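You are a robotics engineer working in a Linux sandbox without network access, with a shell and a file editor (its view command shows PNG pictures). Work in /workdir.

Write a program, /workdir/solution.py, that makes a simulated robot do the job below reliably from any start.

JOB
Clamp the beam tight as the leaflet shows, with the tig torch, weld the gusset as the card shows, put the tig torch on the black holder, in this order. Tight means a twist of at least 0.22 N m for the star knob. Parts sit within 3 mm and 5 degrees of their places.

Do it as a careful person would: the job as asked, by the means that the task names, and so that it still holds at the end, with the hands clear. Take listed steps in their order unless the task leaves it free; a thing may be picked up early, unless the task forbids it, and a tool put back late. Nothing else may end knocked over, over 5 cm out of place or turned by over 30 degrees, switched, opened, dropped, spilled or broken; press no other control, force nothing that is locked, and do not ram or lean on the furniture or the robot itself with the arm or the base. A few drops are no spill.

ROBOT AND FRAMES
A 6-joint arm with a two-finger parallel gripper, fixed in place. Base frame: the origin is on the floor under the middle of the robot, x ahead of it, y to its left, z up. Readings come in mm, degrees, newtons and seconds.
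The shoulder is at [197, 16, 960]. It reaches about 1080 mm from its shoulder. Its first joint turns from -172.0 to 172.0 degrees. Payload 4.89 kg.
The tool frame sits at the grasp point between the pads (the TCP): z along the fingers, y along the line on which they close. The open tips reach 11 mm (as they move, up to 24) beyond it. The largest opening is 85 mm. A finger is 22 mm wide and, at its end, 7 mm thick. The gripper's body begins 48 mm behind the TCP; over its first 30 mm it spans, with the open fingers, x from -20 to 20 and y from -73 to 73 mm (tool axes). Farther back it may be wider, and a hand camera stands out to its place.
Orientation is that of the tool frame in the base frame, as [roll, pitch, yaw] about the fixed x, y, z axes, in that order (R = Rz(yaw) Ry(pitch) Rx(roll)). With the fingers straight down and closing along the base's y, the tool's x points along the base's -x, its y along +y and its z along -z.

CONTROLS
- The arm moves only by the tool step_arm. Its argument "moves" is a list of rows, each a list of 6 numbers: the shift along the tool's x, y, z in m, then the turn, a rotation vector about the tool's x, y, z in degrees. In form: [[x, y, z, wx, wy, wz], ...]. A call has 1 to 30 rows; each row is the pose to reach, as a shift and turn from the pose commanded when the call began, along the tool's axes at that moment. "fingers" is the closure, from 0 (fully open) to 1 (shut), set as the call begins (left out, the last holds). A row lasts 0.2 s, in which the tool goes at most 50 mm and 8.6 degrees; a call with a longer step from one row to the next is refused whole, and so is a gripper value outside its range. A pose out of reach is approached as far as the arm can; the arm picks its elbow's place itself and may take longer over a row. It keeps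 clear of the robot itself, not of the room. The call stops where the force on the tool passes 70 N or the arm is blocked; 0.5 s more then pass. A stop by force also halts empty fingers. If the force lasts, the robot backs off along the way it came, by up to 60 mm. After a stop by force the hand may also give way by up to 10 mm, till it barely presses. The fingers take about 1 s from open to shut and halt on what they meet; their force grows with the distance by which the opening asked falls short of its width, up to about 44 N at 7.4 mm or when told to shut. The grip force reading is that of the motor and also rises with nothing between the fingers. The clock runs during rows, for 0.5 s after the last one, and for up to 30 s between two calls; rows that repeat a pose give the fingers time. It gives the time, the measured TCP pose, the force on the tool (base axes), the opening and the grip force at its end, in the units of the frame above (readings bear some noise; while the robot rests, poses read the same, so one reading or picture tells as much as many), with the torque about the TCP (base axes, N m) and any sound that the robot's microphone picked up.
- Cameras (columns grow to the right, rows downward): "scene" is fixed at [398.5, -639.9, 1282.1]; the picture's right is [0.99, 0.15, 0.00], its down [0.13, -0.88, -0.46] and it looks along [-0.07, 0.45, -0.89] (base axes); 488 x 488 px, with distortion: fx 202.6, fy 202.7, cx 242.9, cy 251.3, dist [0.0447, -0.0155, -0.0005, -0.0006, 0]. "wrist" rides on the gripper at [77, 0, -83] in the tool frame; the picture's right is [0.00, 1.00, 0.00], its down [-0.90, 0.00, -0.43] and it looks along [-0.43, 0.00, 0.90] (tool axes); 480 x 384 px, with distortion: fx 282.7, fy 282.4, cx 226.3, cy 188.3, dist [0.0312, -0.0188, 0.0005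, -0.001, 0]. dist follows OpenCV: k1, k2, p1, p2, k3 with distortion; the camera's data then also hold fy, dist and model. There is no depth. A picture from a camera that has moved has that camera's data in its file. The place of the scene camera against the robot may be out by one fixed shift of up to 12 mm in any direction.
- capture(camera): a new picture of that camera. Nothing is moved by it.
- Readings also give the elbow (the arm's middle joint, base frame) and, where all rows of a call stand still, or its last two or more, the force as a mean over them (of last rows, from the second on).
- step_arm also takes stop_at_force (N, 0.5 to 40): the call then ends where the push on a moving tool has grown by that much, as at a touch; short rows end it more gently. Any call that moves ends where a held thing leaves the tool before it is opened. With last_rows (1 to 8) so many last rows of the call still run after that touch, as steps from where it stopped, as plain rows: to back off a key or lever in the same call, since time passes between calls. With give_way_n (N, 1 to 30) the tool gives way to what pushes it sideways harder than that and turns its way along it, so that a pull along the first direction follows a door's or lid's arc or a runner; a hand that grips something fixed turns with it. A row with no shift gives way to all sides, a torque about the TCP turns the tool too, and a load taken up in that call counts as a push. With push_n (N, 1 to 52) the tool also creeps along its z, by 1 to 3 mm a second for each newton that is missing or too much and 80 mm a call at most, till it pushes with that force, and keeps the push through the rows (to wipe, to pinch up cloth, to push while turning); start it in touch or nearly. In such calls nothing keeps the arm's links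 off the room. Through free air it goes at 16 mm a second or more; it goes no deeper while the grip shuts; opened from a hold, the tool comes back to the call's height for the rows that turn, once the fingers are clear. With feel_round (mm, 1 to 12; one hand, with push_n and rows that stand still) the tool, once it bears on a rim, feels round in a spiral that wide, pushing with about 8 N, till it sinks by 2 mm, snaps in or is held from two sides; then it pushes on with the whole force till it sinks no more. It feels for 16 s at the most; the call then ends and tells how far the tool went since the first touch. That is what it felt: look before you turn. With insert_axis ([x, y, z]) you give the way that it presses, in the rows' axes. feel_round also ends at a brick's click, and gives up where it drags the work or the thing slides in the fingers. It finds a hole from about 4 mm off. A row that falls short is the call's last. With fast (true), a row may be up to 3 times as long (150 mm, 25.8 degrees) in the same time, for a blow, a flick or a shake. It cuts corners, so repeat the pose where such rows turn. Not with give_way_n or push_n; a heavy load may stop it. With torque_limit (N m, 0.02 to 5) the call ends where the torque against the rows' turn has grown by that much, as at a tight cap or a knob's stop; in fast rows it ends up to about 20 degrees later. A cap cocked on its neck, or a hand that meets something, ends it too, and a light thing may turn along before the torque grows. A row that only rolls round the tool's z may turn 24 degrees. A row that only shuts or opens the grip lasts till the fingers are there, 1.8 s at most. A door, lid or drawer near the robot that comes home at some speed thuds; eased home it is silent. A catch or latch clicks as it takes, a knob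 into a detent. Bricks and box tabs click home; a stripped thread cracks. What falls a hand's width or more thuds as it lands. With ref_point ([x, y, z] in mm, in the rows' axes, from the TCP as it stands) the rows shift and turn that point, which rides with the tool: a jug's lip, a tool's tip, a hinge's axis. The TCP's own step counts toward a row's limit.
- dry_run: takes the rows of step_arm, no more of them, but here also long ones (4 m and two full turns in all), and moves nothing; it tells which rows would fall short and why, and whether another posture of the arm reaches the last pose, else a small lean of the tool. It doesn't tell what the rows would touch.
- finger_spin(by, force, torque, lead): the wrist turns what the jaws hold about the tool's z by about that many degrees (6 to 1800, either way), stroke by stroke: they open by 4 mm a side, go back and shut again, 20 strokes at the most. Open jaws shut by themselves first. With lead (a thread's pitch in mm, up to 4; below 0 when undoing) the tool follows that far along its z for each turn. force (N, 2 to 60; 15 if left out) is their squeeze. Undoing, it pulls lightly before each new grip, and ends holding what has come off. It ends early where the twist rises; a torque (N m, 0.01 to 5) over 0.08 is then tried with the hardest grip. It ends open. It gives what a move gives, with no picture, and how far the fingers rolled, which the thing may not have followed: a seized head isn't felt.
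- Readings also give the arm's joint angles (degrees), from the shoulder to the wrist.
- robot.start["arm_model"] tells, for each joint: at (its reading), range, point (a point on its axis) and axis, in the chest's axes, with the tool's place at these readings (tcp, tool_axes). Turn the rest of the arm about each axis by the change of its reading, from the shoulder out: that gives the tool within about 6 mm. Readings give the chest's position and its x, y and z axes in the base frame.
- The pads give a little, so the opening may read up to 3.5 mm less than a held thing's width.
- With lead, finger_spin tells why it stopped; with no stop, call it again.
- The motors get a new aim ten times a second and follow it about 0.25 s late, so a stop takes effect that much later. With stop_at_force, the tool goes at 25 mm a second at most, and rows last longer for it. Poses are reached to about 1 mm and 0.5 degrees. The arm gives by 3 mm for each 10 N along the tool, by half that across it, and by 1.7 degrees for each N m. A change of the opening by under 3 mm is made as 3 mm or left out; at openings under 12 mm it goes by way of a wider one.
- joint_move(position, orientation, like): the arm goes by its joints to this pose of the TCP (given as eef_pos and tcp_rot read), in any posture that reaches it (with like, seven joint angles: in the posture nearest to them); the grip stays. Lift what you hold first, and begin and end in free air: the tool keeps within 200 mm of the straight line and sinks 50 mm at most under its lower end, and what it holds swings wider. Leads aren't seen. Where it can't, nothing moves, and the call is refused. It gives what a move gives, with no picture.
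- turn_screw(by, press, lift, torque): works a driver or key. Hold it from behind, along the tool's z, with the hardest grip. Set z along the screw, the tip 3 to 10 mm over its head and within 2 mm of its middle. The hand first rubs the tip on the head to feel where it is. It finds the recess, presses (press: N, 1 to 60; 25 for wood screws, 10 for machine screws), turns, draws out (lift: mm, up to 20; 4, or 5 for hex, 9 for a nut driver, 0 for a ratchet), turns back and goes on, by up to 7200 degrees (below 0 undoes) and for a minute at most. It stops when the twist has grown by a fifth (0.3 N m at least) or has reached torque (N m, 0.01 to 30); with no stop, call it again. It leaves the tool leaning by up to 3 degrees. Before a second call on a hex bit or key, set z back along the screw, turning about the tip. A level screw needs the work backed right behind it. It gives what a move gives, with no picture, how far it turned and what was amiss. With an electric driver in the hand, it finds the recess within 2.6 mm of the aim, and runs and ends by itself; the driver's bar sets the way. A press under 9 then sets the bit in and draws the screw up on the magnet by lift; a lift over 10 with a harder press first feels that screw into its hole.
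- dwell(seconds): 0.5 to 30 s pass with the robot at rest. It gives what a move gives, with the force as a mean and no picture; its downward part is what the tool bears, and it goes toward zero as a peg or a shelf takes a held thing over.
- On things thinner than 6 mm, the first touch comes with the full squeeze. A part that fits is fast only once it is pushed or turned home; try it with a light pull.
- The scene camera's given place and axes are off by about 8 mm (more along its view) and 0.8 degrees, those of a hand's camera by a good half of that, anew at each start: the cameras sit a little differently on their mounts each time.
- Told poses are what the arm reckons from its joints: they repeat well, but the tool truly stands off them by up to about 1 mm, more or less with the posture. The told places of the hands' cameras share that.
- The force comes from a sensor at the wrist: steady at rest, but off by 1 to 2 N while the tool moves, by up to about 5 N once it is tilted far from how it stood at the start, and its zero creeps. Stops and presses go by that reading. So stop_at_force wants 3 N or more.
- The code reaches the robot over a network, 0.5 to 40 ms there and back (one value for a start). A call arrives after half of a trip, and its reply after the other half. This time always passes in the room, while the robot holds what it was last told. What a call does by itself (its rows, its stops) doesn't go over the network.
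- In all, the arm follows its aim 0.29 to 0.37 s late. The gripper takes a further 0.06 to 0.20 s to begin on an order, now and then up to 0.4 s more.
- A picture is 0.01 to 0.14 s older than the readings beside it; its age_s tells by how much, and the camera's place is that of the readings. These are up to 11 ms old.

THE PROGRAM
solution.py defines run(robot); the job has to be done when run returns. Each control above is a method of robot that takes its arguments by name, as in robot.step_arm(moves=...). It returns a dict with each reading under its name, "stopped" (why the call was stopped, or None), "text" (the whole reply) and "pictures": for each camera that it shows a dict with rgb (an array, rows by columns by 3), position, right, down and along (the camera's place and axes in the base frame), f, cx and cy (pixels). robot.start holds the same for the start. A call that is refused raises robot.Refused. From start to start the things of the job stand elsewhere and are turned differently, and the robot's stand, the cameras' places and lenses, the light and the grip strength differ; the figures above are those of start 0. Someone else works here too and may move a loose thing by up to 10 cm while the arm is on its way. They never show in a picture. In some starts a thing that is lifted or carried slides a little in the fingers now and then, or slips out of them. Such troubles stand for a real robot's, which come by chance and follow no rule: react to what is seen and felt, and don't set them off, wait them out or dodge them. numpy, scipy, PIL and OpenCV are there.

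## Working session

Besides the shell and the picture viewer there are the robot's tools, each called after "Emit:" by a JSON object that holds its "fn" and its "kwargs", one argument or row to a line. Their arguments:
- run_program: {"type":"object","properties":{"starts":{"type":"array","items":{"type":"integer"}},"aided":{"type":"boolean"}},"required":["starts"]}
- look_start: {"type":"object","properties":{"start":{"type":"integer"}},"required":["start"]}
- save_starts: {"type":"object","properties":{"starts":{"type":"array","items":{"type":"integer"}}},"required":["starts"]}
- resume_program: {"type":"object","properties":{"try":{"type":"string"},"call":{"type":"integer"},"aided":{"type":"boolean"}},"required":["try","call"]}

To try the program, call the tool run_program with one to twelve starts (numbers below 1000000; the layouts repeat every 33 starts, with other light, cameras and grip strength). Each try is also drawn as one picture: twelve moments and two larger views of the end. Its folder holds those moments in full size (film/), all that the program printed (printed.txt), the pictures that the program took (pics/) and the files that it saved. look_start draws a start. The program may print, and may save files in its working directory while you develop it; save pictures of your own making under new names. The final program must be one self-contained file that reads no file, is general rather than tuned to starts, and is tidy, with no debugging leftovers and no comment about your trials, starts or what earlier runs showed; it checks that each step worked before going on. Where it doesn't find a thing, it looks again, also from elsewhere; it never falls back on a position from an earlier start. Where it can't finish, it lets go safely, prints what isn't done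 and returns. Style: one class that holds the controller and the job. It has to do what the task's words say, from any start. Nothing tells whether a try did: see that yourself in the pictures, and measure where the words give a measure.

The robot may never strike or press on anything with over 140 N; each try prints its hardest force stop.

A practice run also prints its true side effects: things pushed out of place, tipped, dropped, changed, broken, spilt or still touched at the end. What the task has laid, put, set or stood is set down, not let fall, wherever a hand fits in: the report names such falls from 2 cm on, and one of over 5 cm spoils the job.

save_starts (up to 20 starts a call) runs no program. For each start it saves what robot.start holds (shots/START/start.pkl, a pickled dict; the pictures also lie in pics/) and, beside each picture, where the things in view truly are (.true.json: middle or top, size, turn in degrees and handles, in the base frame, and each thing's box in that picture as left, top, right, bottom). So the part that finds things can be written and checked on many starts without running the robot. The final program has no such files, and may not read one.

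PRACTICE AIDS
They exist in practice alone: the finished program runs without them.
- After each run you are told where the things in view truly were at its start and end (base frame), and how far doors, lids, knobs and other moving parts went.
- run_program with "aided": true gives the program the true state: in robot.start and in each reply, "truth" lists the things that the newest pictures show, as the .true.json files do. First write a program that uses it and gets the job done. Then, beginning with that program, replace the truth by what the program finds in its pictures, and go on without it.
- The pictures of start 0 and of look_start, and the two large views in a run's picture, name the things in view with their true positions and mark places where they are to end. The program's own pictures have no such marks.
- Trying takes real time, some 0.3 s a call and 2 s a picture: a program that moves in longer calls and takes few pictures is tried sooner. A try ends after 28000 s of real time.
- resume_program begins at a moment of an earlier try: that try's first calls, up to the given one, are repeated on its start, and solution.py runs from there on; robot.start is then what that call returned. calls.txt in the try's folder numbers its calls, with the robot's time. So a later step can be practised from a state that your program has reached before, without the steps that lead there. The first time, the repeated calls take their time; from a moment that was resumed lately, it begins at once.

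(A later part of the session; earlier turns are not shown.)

Emit:
{"fn": "run_program", "kwargs": {
  "starts": [200,201,202,203,204,205,206,207,208,209,210,211]
}}

```text
start 200: the program ran to its end; ended at 1123 s after 434 calls; force stops 0; side effects: none; picture: runs/035_start200/film.png
truly, at the start (base frame, mm): locating pin middle [634.0, -91.0, 762.0], turned -95.0 degrees; locating pin middle [745.0, 69.0, 762.0], turned 14.0 degrees; locating pin middle [768.0, 143.0, 762.0], turned -139.0 degrees; locating pin middle [532.0, 8.0, 762.0], turned 43.0 degrees; locating pin middle [867.0, -95.0, 762.0], turned 49.0 degrees; locating pin middle [652.0, -224.0, 749.0], turned -81.0 degrees; short square tube middle [578.0, -192.0, 752.0], turned -85.0 degrees; flat bar middle [625.0, -280.0, 756.0], turned -90.0 degrees; channel rib middle [674.0, 115.0, 752.0], turned -26.0 degrees; channel rib middle [678.0, -25.0, 752.0], turned 139.0 degrees; gusset middle [589.0, 118.0, 753.0], turned -104.0 degrees; clamp strap middle [673.0, -609.0, 746.0], turned -9.0 degrees; clamp strap middle [887.0, -299.0, 746.0], turned 26.0 degrees; star knob middle [541.0, -536.0, 752.0], turned -68.0 degrees; star knob middle [796.0, -643.0, 752.0], turned -167.0 degrees; tig torch middle [595.0, -597.0, 805.0], turned -90.0 degrees
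truly, at the end (base frame, mm): locating pin middle [723.0, -468.0, 767.0], turned -170.0 degrees; locating pin middle [722.0, -131.0, 767.0], turned 116.0 degrees; locating pin middle [701.0, -169.0, 767.0], turned -123.0 degrees; short square tube middle [722.0, -300.0, 770.0], turned -90.0 degrees; flat bar middle [789.0, -300.0, 770.0], turned -90.0 degrees; channel rib middle [760.0, -154.0, 770.0], turned 90.0 degrees; gusset middle [760.0, -300.0, 792.0], turned -90.0 degrees; clamp strap middle [760.0, -195.0, 789.0], turned 90.0 degrees; clamp strap middle [760.0, -405.0, 789.0], turned -90.0 degrees; star knob middle [760.0, -405.0, 807.0], turned -90.0 degrees; star knob middle [760.0, -195.0, 807.0], turned -151.0 degrees; tig torch middle [595.0, -597.0, 805.0], turned -90.0 degrees; black holder top [595.0, -595.0, 760.0], turned 90.0 degrees; tig torch lead middle [865.0, -809.0, 754.0]
The beam is clamped, the gusset is welded and the tig torch is on its holder.

start 201: the program ran to its end; ended at 993 s after 381 calls; force stops 0; side effects: none; picture: runs/035_start201/film.png
truly, at the start (base frame, mm): locating pin middle [886.0, -283.0, 762.0], turned -99.0 degrees; locating pin middle [764.0, -380.0, 762.0], turned 159.0 degrees; locating pin middle [712.0, -114.0, 762.0], turned 0.0 degrees; locating pin middle [816.0, -209.0, 768.0], turned 89.0 degrees; locating pin middle [802.0, -326.0, 762.0], turned 24.0 degrees; locating pin middle [664.0, -199.0, 762.0], turned 111.0 degrees; short square tube middle [439.0, -284.0, 752.0], turned 41.0 degrees; flat bar middle [491.0, -322.0, 756.0], turned -135.0 degrees; channel rib middle [684.0, -519.0, 752.0], turned -1.0 degrees; channel rib middle [648.0, -78.0,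 752.0], turned 67.0 degrees; gusset middle [935.0, -101.0, 753.0], turned 135.0 degrees; clamp strap middle [375.0, -581.0, 746.0], turned -145.0 degrees; clamp strap middle [309.0, -647.0, 746.0], turned -132.0 degrees; star knob middle [216.0, -479.0, 752.0], turned -28.0 degrees; star knob middle [414.0, -719.0, 752.0], turned 93.0 degrees; tig torch middle [246.0, -525.0, 805.0], turned -135.0 degrees
truly, at the end (base frame, mm): locating pin middle [427.0, -525.0, 767.0], turned -64.0 degrees; locating pin middle [623.0, -298.0, 767.0], turned 6.0 degrees; short square tube middle [546.0, -405.0, 770.0], turned 45.0 degrees; channel rib middle [677.0, -330.0, 770.0], turned -135.0 degrees; gusset middle [574.0, -432.0, 792.0], turned 45.0 degrees; clamp strap middle [648.0, -358.0, 789.0], turned 45.0 degrees; star knob middle [647.0, -357.0, 808.0], turned 111.0 degrees; tig torch middle [246.0, -526.0, 805.0], turned -135.0 degrees; black holder top [247.0, -523.0, 760.0], turned 45.0 degrees; tig torch lead middle [287.0, -867.0, 754.0]
The beam is clamped, the gusset is welded and the tig torch is on its holder.

start 202: the program ran to its end; ended at 1320 s after 539 calls; force stops 0; side effects: none; picture: runs/035_start202/film.png
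truly, at the start (base frame, mm): locating pin middle [647.0, 32.0, 762.0], turned 162.0 degrees; locating pin middle [970.0, 161.0, 762.0], turned -153.0 degrees; locating pin middle [916.0, -56.0, 748.0], turned 86.0 degrees; locating pin middle [764.0, 111.0, 762.0], turned 5.0 degrees; locating pin middle [973.0, -20.0, 762.0], turned 41.0 degrees; locating pin middle [724.0, 55.0, 762.0], turned -156.0 degrees; short square tube middle [614.0, -266.0, 752.0], turned -96.0 degrees; flat bar middle [675.0, -230.0, 756.0], turned -90.0 degrees; channel rib middle [942.0, -282.0, 752.0], turned 179.0 degrees; channel rib middle [797.0, 214.0, 752.0], turned 54.0 degrees; gusset middle [640.0, -27.0, 753.0], turned 3.0 degrees; clamp strap middle [847.0, -654.0, 746.0], turned -144.0 degrees; clamp strap middle [701.0, -463.0, 746.0], turned 179.0 degrees; star knob middle [935.0, -564.0, 752.0], turned -14.0 degrees; star knob middle [791.0, -518.0, 752.0], turned -71.0 degrees; tig torch middle [645.0, -547.0, 805.0], turned -90.0 degrees
truly, at the end (base frame, mm): locating pin middle [773.0, -418.0, 767.0], turned 135.0 degrees; locating pin middle [773.0, -81.0, 767.0], turned 80.0 degrees; locating pin middle [751.0, -120.0, 767.0], turned 41.0 degrees; short square tube middle [773.0, -250.0, 770.0], turned -90.0 degrees; flat bar middle [840.0, -250.0, 770.0], turned -90.0 degrees; channel rib middle [812.0, -105.0, 770.0], turned -90.0 degrees; gusset middle [811.0, -250.0, 792.0], turned 90.0 degrees; clamp strap middle [810.0, -356.0, 789.0], turned -90.0 degrees; clamp strap middle [811.0, -145.0, 789.0], turned 90.0 degrees; star knob middle [810.0, -145.0, 808.0], turned 26.0 degrees; star knob middle [810.0, -355.0, 808.0], turned -28.0 degrees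; tig torch middle [646.0, -547.0, 805.0], turned -90.0 degrees; black holder top [645.0, -545.0, 760.0], turned 90.0 degrees; tig torch lead middle [915.0, -760.0, 754.0]
The gusset slipped out of the fingers.
The beam is clamped, the gusset is welded and the tig torch is on its holder.

start 203: the program ran to its end; ended at 1001 s after 386 calls; force stops 0; side effects: none; picture: runs/035_start203/film.png
truly, at the start (base frame, mm): locating pin middle [967.0, 124.0, 762.0], turned 9.0 degrees; locating pin middle [963.0, -8.0, 762.0], turned -34.0 degrees; locating pin middle [959.0, 203.0, 762.0], turned 35.0 degrees; locating pin middle [765.0, 113.0, 762.0], turned 23.0 degrees; locating pin middle [985.0, -107.0, 762.0], turned 79.0 degrees; locating pin middle [956.0, -198.0, 762.0], turned 146.0 degrees; short square tube middle [663.0, -175.0, 752.0], turned -92.0 degrees; flat bar middle [725.0, -130.0, 756.0], turned -90.0 degrees; channel rib middle [926.0, 323.0, 752.0], turned 108.0 degrees; channel rib middle [698.0, 172.0, 752.0], turned -11.0 degrees; gusset middle [685.0, 299.0, 753.0], turned 15.0 degrees; clamp strap middle [942.0, -395.0, 746.0], turned 109.0 degrees; clamp strap middle [799.0, -541.0, 746.0], turned 77.0 degrees; star knob middle [786.0, -408.0, 752.0], turned -57.0 degrees; star knob middle [1009.0, -187.0, 752.0], turned -140.0 degrees; tig torch middle [695.0, -447.0, 805.0], turned -90.0 degrees
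truly, at the end (base frame, mm): locating pin middle [822.0, 19.0, 767.0], turned -51.0 degrees; locating pin middle [801.0, -20.0, 767.0], turned 21.0 degrees; locating pin middle [801.0, -279.0, 767.0], turned -90.0 degrees; locating pin middle [822.0, -319.0, 767.0], turned 4.0 degrees; short square tube middle [822.0, -150.0, 770.0], turned -90.0 degrees; flat bar middle [889.0, -150.0, 770.0], turned -90.0 degrees; channel rib middle [861.0, -4.0, 770.0], turned 90.0 degrees; gusset middle [860.0, -150.0, 792.0], turned -90.0 degrees; clamp strap middle [860.0, -255.0, 789.0], turned 90.0 degrees; clamp strap middle [859.0, -44.0, 789.0], turned -90.0 degrees; star knob middle [860.0, -255.0, 807.0], turned 139.0 degrees; star knob middle [860.0, -45.0, 808.0], turned -34.0 degrees; tig torch middle [695.0, -447.0, 805.0], turned -90.0 degrees; black holder top [695.0, -445.0, 760.0], turned 90.0 degrees; tig torch lead middle [965.0, -660.0, 754.0]
The beam is clamped, the gusset is welded and the tig torch is on its holder.

start 204: the program ran to its end; ended at 1077 s after 416 calls; force stops 0; side effects: none; picture: runs/035_start204/film.png
truly, at the start (base frame, mm): locating pin middle [580.0, -108.0, 762.0], turned 142.0 degrees; locating pin middle [840.0, 33.0, 762.0], turned -15.0 degrees; locating pin middle [860.0, -239.0, 762.0], turned -127.0 degrees; locating pin middle [789.0, 179.0, 762.0], turned 96.0 degrees; locating pin middle [859.0, -152.0, 762.0], turned 42.0 degrees; locating pin middle [784.0, -64.0, 762.0], turned -118.0 degrees; short square tube middle [479.0, -307.0, 752.0], turned 89.0 degrees; flat bar middle [523.0, -142.0, 752.0], turned -87.0 degrees; channel rib middle [646.0, -28.0, 752.0], turned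 -22.0 degrees; channel rib middle [831.0, -86.0, 752.0], turned 7.0 degrees; gusset middle [626.0, 125.0, 753.0], turned -129.0 degrees; clamp strap middle [851.0, -347.0, 746.0], turned -133.0 degrees; clamp strap middle [716.0, -573.0, 746.0], turned -138.0 degrees; star knob middle [491.0, -533.0, 752.0], turned 135.0 degrees; star knob middle [843.0, -631.0, 752.0], turned -122.0 degrees; tig torch middle [545.0, -597.0, 805.0], turned -90.0 degrees
truly, at the end (base frame, mm): locating pin middle [672.0, -131.0, 767.0], turned -127.0 degrees; locating pin middle [651.0, -170.0, 767.0], turned -17.0 degrees; locating pin middle [672.0, -468.0, 767.0], turned -3.0 degrees; short square tube middle [672.0, -300.0, 770.0], turned 90.0 degrees; flat bar middle [739.0, -300.0, 770.0], turned -90.0 degrees; channel rib middle [709.0, -154.0, 770.0], turned -90.0 degrees; clamp strap middle [711.0, -195.0, 789.0], turned -90.0 degrees; star knob middle [710.0, -195.0, 807.0], turned -90.0 degrees; tig torch middle [545.0, -597.0, 805.0], turned -90.0 degrees; tig torch lead middle [816.0, -810.0, 754.0]
The beam is clamped, the gusset is welded and the tig torch is on its holder.

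start 205: the program ran to its end; ended at 1000 s after 371 calls; force stops 0; side effects: none; picture: runs/035_start205/film.png
truly, at the start (base frame, mm): locating pin middle [776.0, 116.0, 762.0], turned -71.0 degrees; locating pin middle [363.0, -118.0, 762.0], turned -2.0 degrees; locating pin middle [707.0, 119.0, 762.0], turned -121.0 degrees; locating pin middle [615.0, 225.0, 762.0], turned -146.0 degrees; locating pin middle [707.0, 267.0, 762.0], turned 86.0 degrees; locating pin middle [762.0, -258.0, 762.0], turned -20.0 degrees; short square tube middle [418.0, -185.0, 752.0], turned -91.0 degrees; flat bar middle [567.0, 25.0, 752.0], turned -178.0 degrees; channel rib middle [371.0, 79.0, 752.0], turned 9.0 degrees; channel rib middle [507.0, 98.0, 752.0], turned -34.0 degrees; gusset middle [542.0, 247.0, 753.0], turned -51.0 degrees; clamp strap middle [532.0, -491.0, 746.0], turned -57.0 degrees; clamp strap middle [652.0, -501.0, 746.0], turned -102.0 degrees; star knob middle [706.0, -385.0, 752.0], turned 128.0 degrees; star knob middle [469.0, -354.0, 752.0], turned 179.0 degrees; tig torch middle [445.0, -497.0, 805.0], turned -90.0 degrees
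truly, at the end (base frame, mm): locating pin middle [552.0, -330.0, 767.0], turned 154.0 degrees; locating pin middle [573.0, -368.0, 767.0], turned -76.0 degrees; locating pin middle [573.0, -31.0, 767.0], turned 102.0 degrees; locating pin middle [551.0, -70.0, 767.0], turned -20.0 degrees; short square tube middle [573.0, -200.0, 770.0], turned -90.0 degrees; flat bar middle [640.0, -199.0, 770.0], turned 90.0 degrees; channel rib middle [611.0, -55.0, 770.0], turned -90.0 degrees; channel rib middle [611.0, -345.0, 770.0], turned -90.0 degrees; gusset middle [611.0, -200.0, 792.0], turned -90.0 degrees; clamp strap middle [611.0, -95.0, 789.0], turned 90.0 degrees; clamp strap middle [610.0, -305.0, 789.0], turned -90.0 degrees; star knob middle [610.0, -305.0, 807.0], turned 146.0 degrees; star knob middle [610.0, -95.0, 807.0], turned -153.0 degrees; tig torch middle [445.0, -498.0, 805.0], turned -90.0 degrees; black holder top [445.0, -495.0, 760.0], turned 90.0 degrees; tig torch lead middle [716.0, -710.0, 754.0]
The beam is clamped, the gusset is welded and the tig torch is on its holder.

start 206: the program ran to its end; ended at 1041 s after 389 calls; force stops 0; side effects: none; picture: runs/035_start206/film.png
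truly, at the start (base frame, mm): locating pin middle [344.0, 423.0, 762.0], turned -62.0 degrees; locating pin middle [317.0, 503.0, 762.0], turned -126.0 degrees; locating pin middle [583.0, 726.0, 762.0], turned -12.0 degrees; locating pin middle [540.0, 712.0, 762.0], turned -45.0 degrees; locating pin middle [429.0, 415.0, 762.0], turned -174.0 degrees; locating pin middle [815.0, 481.0, 762.0], turned -11.0 degrees; short square tube middle [506.0, 275.0, 752.0], turned -46.0 degrees; flat bar middle [569.0, 315.0, 756.0], turned -45.0 degrees; channel rib middle [417.0, 488.0, 752.0], turned 110.0 degrees; channel rib middle [404.0, 570.0, 752.0], turned 114.0 degrees; gusset middle [286.0, 702.0, 753.0], turned -161.0 degrees; clamp strap middle [794.0, 151.0, 746.0], turned 62.0 degrees; clamp strap middle [884.0, 214.0, 746.0], turned -119.0 degrees; star knob middle [872.0, 85.0, 752.0], turned -76.0 degrees; star knob middle [648.0, 118.0, 752.0], turned 169.0 degrees; tig torch middle [772.0, 69.0, 805.0], turned -45.0 degrees
truly, at the end (base frame, mm): locating pin middle [729.0, 262.0, 767.0], turned -167.0 degrees; locating pin middle [533.0, 489.0, 767.0], turned 129.0 degrees; locating pin middle [546.0, 446.0, 767.0], turned -102.0 degrees; locating pin middle [617.0, 518.0, 767.0], turned -135.0 degrees; locating pin middle [772.0, 250.0, 767.0], turned 103.0 degrees; short square tube middle [652.0, 370.0, 770.0], turned -45.0 degrees; flat bar middle [700.0, 416.0, 770.0], turned -45.0 degrees; channel rib middle [782.0, 294.0, 770.0], turned -45.0 degrees; channel rib middle [577.0, 499.0, 770.0], turned -45.0 degrees; gusset middle [679.0, 396.0, 792.0], turned 135.0 degrees; clamp strap middle [605.0, 469.0, 789.0], turned 135.0 degrees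; clamp strap middle [753.0, 322.0, 789.0], turned 135.0 degrees; star knob middle [605.0, 470.0, 807.0], turned -45.0 degrees; star knob middle [753.0, 322.0, 807.0], turned 133.0 degrees; tig torch middle [773.0, 68.0, 805.0], turned -45.0 degrees; black holder top [771.0, 71.0, 760.0], turned 135.0 degrees
The beam is clamped, the gusset is welded and the tig torch is on its holder.

start 207: the program ran to its end; ended at 1294 s after 508 calls; force stops 0; side effects: none; picture: runs/035_start207/film.png
truly, at the start (base frame, mm): locating pin middle [804.0, 477.0, 762.0], turned 162.0 degrees; locating pin middle [618.0, 221.0, 762.0], turned -121.0 degrees; locating pin middle [749.0, 419.0, 762.0], turned -177.0 degrees; locating pin middle [564.0, 259.0, 762.0], turned 32.0 degrees; locating pin middle [611.0, 121.0, 762.0], turned 32.0 degrees; locating pin middle [855.0, 110.0, 762.0], turned 140.0 degrees; short square tube middle [517.0, 18.0, 752.0], turned -88.0 degrees; flat bar middle [575.0, 20.0, 756.0], turned -90.0 degrees; channel rib middle [678.0, 477.0, 752.0], turned -95.0 degrees; channel rib middle [784.0, 224.0, 752.0], turned 176.0 degrees; gusset middle [540.0, 348.0, 753.0], turned 87.0 degrees; clamp strap middle [848.0, -79.0, 746.0], turned -120.0 degrees; clamp strap middle [715.0, -310.0, 746.0], turned 137.0 degrees; star knob middle [838.0, -252.0, 752.0], turned 107.0 degrees; star knob middle [604.0, -186.0, 752.0], turned -11.0 degrees; tig torch middle [545.0, -297.0, 805.0], turned -90.0 degrees
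truly, at the end (base frame, mm): locating pin middle [651.0, 130.0, 767.0], turned 72.0 degrees; locating pin middle [673.0, -169.0, 767.0], turned 108.0 degrees; locating pin middle [673.0, 169.0, 767.0], turned 25.0 degrees; locating pin middle [651.0, -130.0, 767.0], turned -126.0 degrees; short square tube middle [673.0, 0.0, 770.0], turned -90.0 degrees; flat bar middle [740.0, 0.0, 770.0], turned -90.0 degrees; channel rib middle [712.0, -145.0, 770.0], turned 90.0 degrees; channel rib middle [711.0, 145.0, 770.0], turned -90.0 degrees; gusset middle [711.0, 0.0, 792.0], turned 90.0 degrees; clamp strap middle [711.0, 106.0, 789.0], turned 90.0 degrees; clamp strap middle [711.0, -105.0, 789.0], turned -90.0 degrees; star knob middle [710.0, -105.0, 808.0], turned -86.0 degrees; star knob middle [710.0, 105.0, 808.0], turned 7.0 degrees; tig torch middle [545.0, -297.0, 805.0], turned -90.0 degrees; black holder top [545.0, -295.0, 760.0], turned 90.0 degrees; tig torch lead middle [816.0, -509.0, 754.0]
The pin slipped out of the fingers.
The pin slipped out of the fingers.
The pin slipped out of the fingers.
The beam is clamped, the gusset is welded and the tig torch is on its holder.

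start 208: the program ran to its end; ended at 1015 s after 374 calls; force stops 0; side effects: none; picture: runs/035_start208/film.png
truly, at the start (base frame, mm): locating pin middle [386.0, 855.0, 762.0], turned -14.0 degrees; locating pin middle [275.0, 844.0, 762.0], turned -50.0 degrees; locating pin middle [395.0, 653.0, 748.0], turned -174.0 degrees; locating pin middle [282.0, 522.0, 762.0], turned -120.0 degrees; locating pin middle [305.0, 604.0, 762.0], turned 164.0 degrees; locating pin middle [532.0, 658.0, 762.0], turned 79.0 degrees; short square tube middle [403.0, 378.0, 752.0], turned -38.0 degrees; flat bar middle [463.0, 421.0, 756.0], turned -45.0 degrees; channel rib middle [335.0, 653.0, 752.0], turned -47.0 degrees; channel rib middle [249.0, 571.0, 752.0], turned -109.0 degrees; gusset middle [219.0, 659.0, 753.0], turned -138.0 degrees; clamp strap middle [763.0, 345.0, 746.0], turned 137.0 degrees; clamp strap middle [748.0, 228.0, 746.0], turned -156.0 degrees; star knob middle [827.0, 320.0, 752.0], turned 158.0 degrees; star knob middle [795.0, 433.0, 752.0], turned 28.0 degrees; tig torch middle [666.0, 175.0, 805.0], turned -45.0 degrees
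truly, at the end (base frame, mm): locating pin middle [426.0, 595.0, 767.0], turned -21.0 degrees; locating pin middle [623.0, 368.0, 767.0], turned -155.0 degrees; locating pin middle [439.0, 552.0, 767.0], turned 102.0 degrees; locating pin middle [666.0, 356.0, 767.0], turned -157.0 degrees; locating pin middle [511.0, 624.0, 767.0], turned 75.0 degrees; short square tube middle [545.0, 475.0, 770.0], turned -45.0 degrees; flat bar middle [593.0, 522.0, 770.0], turned -45.0 degrees; channel rib middle [676.0, 400.0, 770.0], turned 135.0 degrees; channel rib middle [469.0, 604.0, 770.0], turned 135.0 degrees; gusset middle [573.0, 501.0, 792.0], turned 135.0 degrees; clamp strap middle [647.0, 428.0, 789.0], turned 135.0 degrees; clamp strap middle [498.0, 576.0, 789.0], turned -45.0 degrees; star knob middle [499.0, 576.0, 807.0], turned -171.0 degrees; star knob middle [647.0, 428.0, 807.0], turned 17.0 degrees; tig torch middle [666.0, 175.0, 805.0], turned -45.0 degrees; tig torch lead middle [1008.0, 216.0, 754.0]
The beam is clamped, the gusset is welded and the tig torch is on its holder.

start 209: the program ran to its end; ended at 1429 s after 718 calls; force stops 0; side effects: none; picture: runs/035_start209/film.png
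truly, at the start (base frame, mm): locating pin middle [647.0, 140.0, 762.0], turned 170.0 degrees; locating pin middle [827.0, 293.0, 762.0], turned 71.0 degrees; locating pin middle [853.0, 83.0, 762.0], turned -62.0 degrees; locating pin middle [626.0, -32.0, 762.0], turned 17.0 degrees; locating pin middle [725.0, 154.0, 762.0], turned 84.0 degrees; locating pin middle [853.0, -74.0, 748.0], turned 89.0 degrees; short square tube middle [548.0, -202.0, 752.0], turned -90.0 degrees; flat bar middle [713.0, 18.0, 752.0], turned 177.0 degrees; channel rib middle [928.0, 72.0, 752.0], turned 84.0 degrees; channel rib middle [660.0, 84.0, 752.0], turned 72.0 degrees; gusset middle [604.0, 254.0, 753.0], turned -24.0 degrees; clamp strap middle [925.0, -363.0, 746.0], turned -175.0 degrees; clamp strap middle [697.0, -441.0, 746.0], turned -89.0 degrees; star knob middle [818.0, -458.0, 752.0], turned 177.0 degrees; star knob middle [884.0, -531.0, 752.0], turned -31.0 degrees; tig torch middle [595.0, -497.0, 805.0], turned -90.0 degrees
truly, at the end (base frame, mm): locating pin middle [701.0, -330.0, 767.0], turned 7.0 degrees; locating pin middle [723.0, -369.0, 767.0], turned -46.0 degrees; short square tube middle [723.0, -201.0, 770.0], turned -90.0 degrees; flat bar middle [790.0, -200.0, 770.0], turned 90.0 degrees; channel rib middle [762.0, -345.0, 770.0], turned -90.0 degrees; gusset middle [761.0, -200.0, 792.0], turned -90.0 degrees; clamp strap middle [946.0, -296.0, 746.0], turned 126.0 degrees; clamp strap middle [760.0, -306.0, 789.0], turned -90.0 degrees; star knob middle [818.0, -458.0, 752.0], turned 177.0 degrees; star knob middle [884.0, -531.0, 752.0], turned -31.0 degrees; tig torch middle [595.0, -497.0, 805.0], turned -90.0 degrees; black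 holder top [595.0, -495.0, 760.0], turned 90.0 degrees; weld card middle [1077.0, -234.0, 851.0], turned -84.0 degrees; tig torch lead middle [871.0, -706.0, 754.0]
The pin slipped out of the fingers.
The square tube slipped out of the fingers.
Stopped because a strap isn't to be found. Not done: clamping the beam, welding the gusset, putting the tig torch on its holder.

start 210: the program ran to its end; ended at 999 s after 381 calls; force stops 0; side effects: none; picture: runs/035_start210/film.png
truly, at the start (base frame, mm): locating pin middle [591.0, -276.0, 762.0], turned 144.0 degrees; locating pin middle [738.0, -334.0, 762.0], turned 20.0 degrees; locating pin middle [650.0, -335.0, 762.0], turned -70.0 degrees; locating pin middle [693.0, -308.0, 762.0], turned 44.0 degrees; locating pin middle [685.0, -215.0, 762.0], turned -160.0 degrees; locating pin middle [762.0, -261.0, 762.0], turned -174.0 degrees; short square tube middle [412.0, -449.0, 752.0], turned -131.0 degrees; flat bar middle [491.0, -463.0, 756.0], turned -135.0 degrees; channel rib middle [750.0, -590.0, 752.0], turned 62.0 degrees; channel rib middle [737.0, -172.0, 752.0], turned 65.0 degrees; gusset middle [892.0, -185.0, 753.0], turned 95.0 degrees; clamp strap middle [303.0, -865.0, 746.0], turned 169.0 degrees; clamp strap middle [315.0, -702.0, 746.0], turned 117.0 degrees; star knob middle [226.0, -596.0, 752.0], turned -64.0 degrees; star knob middle [391.0, -743.0, 752.0], turned -34.0 degrees; tig torch middle [246.0, -666.0, 805.0], turned -135.0 degrees
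truly, at the end (base frame, mm): locating pin middle [427.0, -666.0, 767.0], turned 62.0 degrees; short square tube middle [547.0, -546.0, 770.0], turned -135.0 degrees; tig torch middle [246.0, -667.0, 805.0], turned -135.0 degrees; tig torch lead middle [287.0, -1008.0, 754.0]
The beam is clamped, the gusset is welded and the tig torch is on its holder.

start 211: the program ran to its end; ended at 1125 s after 441 calls; force stops 0; side effects: none; picture: runs/035_start211/film.png
truly, at the start (base frame, mm): locating pin middle [683.0, -367.0, 762.0], turned 84.0 degrees; locating pin middle [808.0, -316.0, 762.0], turned 169.0 degrees; locating pin middle [611.0, -753.0, 762.0], turned 91.0 degrees; locating pin middle [674.0, -627.0, 762.0], turned -45.0 degrees; locating pin middle [710.0, -259.0, 762.0], turned 162.0 degrees; locating pin middle [831.0, -352.0, 748.0], turned 137.0 degrees; short square tube middle [315.0, -516.0, 752.0], turned 42.0 degrees; flat bar middle [403.0, -561.0, 754.0], turned -122.0 degrees; channel rib middle [630.0, -213.0, 752.0], turned 9.0 degrees; channel rib middle [668.0, -299.0, 752.0], turned 159.0 degrees; gusset middle [587.0, -368.0, 753.0], turned 122.0 degrees; clamp strap middle [302.0, -800.0, 746.0], turned 51.0 degrees; clamp strap middle [388.0, -868.0, 746.0], turned -61.0 degrees; star knob middle [180.0, -940.0, 752.0], turned -8.0 degrees; star knob middle [564.0, -779.0, 752.0], turned 166.0 degrees; tig torch middle [175.0, -737.0, 805.0], turned -135.0 degrees
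truly, at the end (base frame, mm): locating pin middle [356.0, -736.0, 767.0], turned 2.0 degrees; locating pin middle [595.0, -497.0, 767.0], turned 65.0 degrees; locating pin middle [440.0, -764.0, 767.0], turned 16.0 degrees; locating pin middle [624.0, -581.0, 767.0], turned -135.0 degrees; locating pin middle [368.0, -693.0, 767.0], turned 49.0 degrees; locating pin middle [552.0, -510.0, 767.0], turned 167.0 degrees; short square tube middle [475.0, -617.0, 770.0], turned 45.0 degrees; flat bar middle [522.0, -664.0, 770.0], turned -135.0 degrees; channel rib middle [604.0, -541.0, 770.0], turned -135.0 degrees; channel rib middle [399.0, -745.0, 770.0], turned 45.0 degrees; gusset middle [502.0, -643.0, 792.0], turned 45.0 degrees; clamp strap middle [428.0, -718.0, 789.0], turned 45.0 degrees; clamp strap middle [577.0, -569.0, 789.0], turned 45.0 degrees; star knob middle [576.0, -569.0, 807.0], turned 37.0 degrees; star knob middle [428.0, -718.0, 807.0], turned 143.0 degrees; tig torch middle [174.0, -737.0, 805.0], turned -135.0 degrees
The beam is clamped, the gusset is welded and the tig torch is on its holder.
```

```bash
cd /workdir; ls; cmp solution.py final_v1.py && echo same; ls runs | tail -30; wc -l solution.py src/*
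```

```text
base.py
bead.py
cal.pkl
cal0.py
camu.py
cd.py
ch.sh
dd.sh
dump.py
dump2.py
e1.py
e10.py
e11.py
e12.py
e13.py
e14.py
e15.py
e16.py
e17.py
e18.py
e19.py
e2.py
e20.py
e21.py
e22.py
e23.py
e24.py
e3.py
e4.py
e5.py
e6.py
e7.py
e8.py
e9.py
ed.py
final_v1.py
h1.py
h2.py
h3.py
h4.py
h5.py
h6.py
h7.py
h8.py
he1.npy
ik0.py
lay.py
lg.py
lv.py
m1.py
m2.py
mk.sh
mont.py
off.py
par.sh
pics
rep.sh
res.py
rot.py
runs
shots
show.sh
solution.py
sq.sh
src
src_bak1
src_bak2
src_bak3
src_bak4
src_bak5
src_bak6
st.py
start0
t10.py
t11.py
t12.py
t13.py
t14.py
t15.py
t16.py
t2.py
t3.py
t30.py
t31.py
t32.py
t33.py
t34.py
t35.py
t36.py
t37.py
t38.py
t39.py
t4.py
t40.py
t41.py
t42.py
t43.py
t44.py
t45.py
t46.py
t5.py
t6.py
t7.py
t8.py
t9.py
t_cal.py
t_ik.py
tb.py
tf.py
tp.py
tp2.py
tp3.py
unused.py
v
views.py
w1.py
w10.py
w11.py
w12.py
w13.py
w14.py
w15.py
w16.py
w2.py
w3.py
w4.py
w5.py
w6.py
w7.py
w8.py
w9.py
same
030_start154
030_start156
030_start162
031_start18
032_start136
032_start139
032_start143
032_start150
032_start44
032_start46
032_start51
032_start53
032_start55
032_start57
032_start63
032_start75
033_start75
034_start75
035_start200
035_start201
035_start202
035_start203
035_start204
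035_start205
035_start206
035_start207
035_start208
035_start209
035_start210
035_start211
  1925 solution.py
   227 src/a_geom.py
   230 src/b2_cell.py
   106 src/b_arm.py
   299 src/c2_find.py
   199 src/c_see.py
   860 src/d_job.py
   109 src/d_job0.py
   242 src/d_job1.py
   103 src/dev.py
    29 src/explore1.py
    13 src/run1.py
    23 src/run2.py
    30 src/run3.py
    22 src/run4.py
    58 src/run5.py
    29 src/x1.py
    17 src/x2.py
    18 src/x3.py
    55 src/x4.py
     2 src/x5.py
    16 src/x6.py
     4 src/z_main.py
  4616 total
```

```bash
cd /workdir; ls runs/035_start209 runs/035_start209/pics | head -120
```

```text
runs/035_start209:
calls.txt
film
film.png
pics
printed.txt
solution.py

runs/035_start209/pics:
000_scene.json
000_scene.png
000_wrist.json
000_wrist.png
002_wrist.json
002_wrist.png
005_wrist.json
005_wrist.png
007_wrist.json
007_wrist.png
010_wrist.json
010_wrist.png
012_wrist.json
012_wrist.png
015_wrist.json
015_wrist.png
017_wrist.json
017_wrist.png
020_wrist.json
020_wrist.png
022_wrist.json
022_wrist.png
025_wrist.json
025_wrist.png
027_wrist.json
027_wrist.png
030_wrist.json
030_wrist.png
032_wrist.json
032_wrist.png
035_wrist.json
035_wrist.png
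037_wrist.json
037_wrist.png
039_wrist.json
039_wrist.png
042_wrist.json
042_wrist.png
044_wrist.json
044_wrist.png
046_wrist.json
046_wrist.png
049_wrist.json
049_wrist.png
051_wrist.json
051_wrist.png
053_wrist.json
053_wrist.png
056_wrist.json
056_wrist.png
058_wrist.json
058_wrist.png
060_wrist.json
060_wrist.png
063_wrist.json
063_wrist.png
065_wrist.json
065_wrist.png
067_wrist.json
067_wrist.png
070_wrist.json
070_wrist.png
072_wrist.json
072_wrist.png
074_wrist.json
074_wrist.png
077_wrist.json
077_wrist.png
079_wrist.json
079_wrist.png
083_wrist.json
083_wrist.png
088_wrist.json
088_wrist.png
092_wrist.json
092_wrist.png
098_wrist.json
098_wrist.png
102_wrist.json
102_wrist.png
106_wrist.json
106_wrist.png
110_wrist.json
110_wrist.png
116_wrist.json
116_wrist.png
119_wrist.json
119_wrist.png
124_wrist.json
124_wrist.png
127_wrist.json
127_wrist.png
133_wrist.json
133_wrist.png
139_wrist.json
139_wrist.png
144_wrist.json
144_wrist.png
148_wrist.json
148_wrist.png
152_wrist.json
152_wrist.png
159_wrist.json
159_wrist.png
162_wrist.json
162_wrist.png
164_wrist.json
164_wrist.png
166_wrist.json
166_wrist.png
169_wrist.json
```

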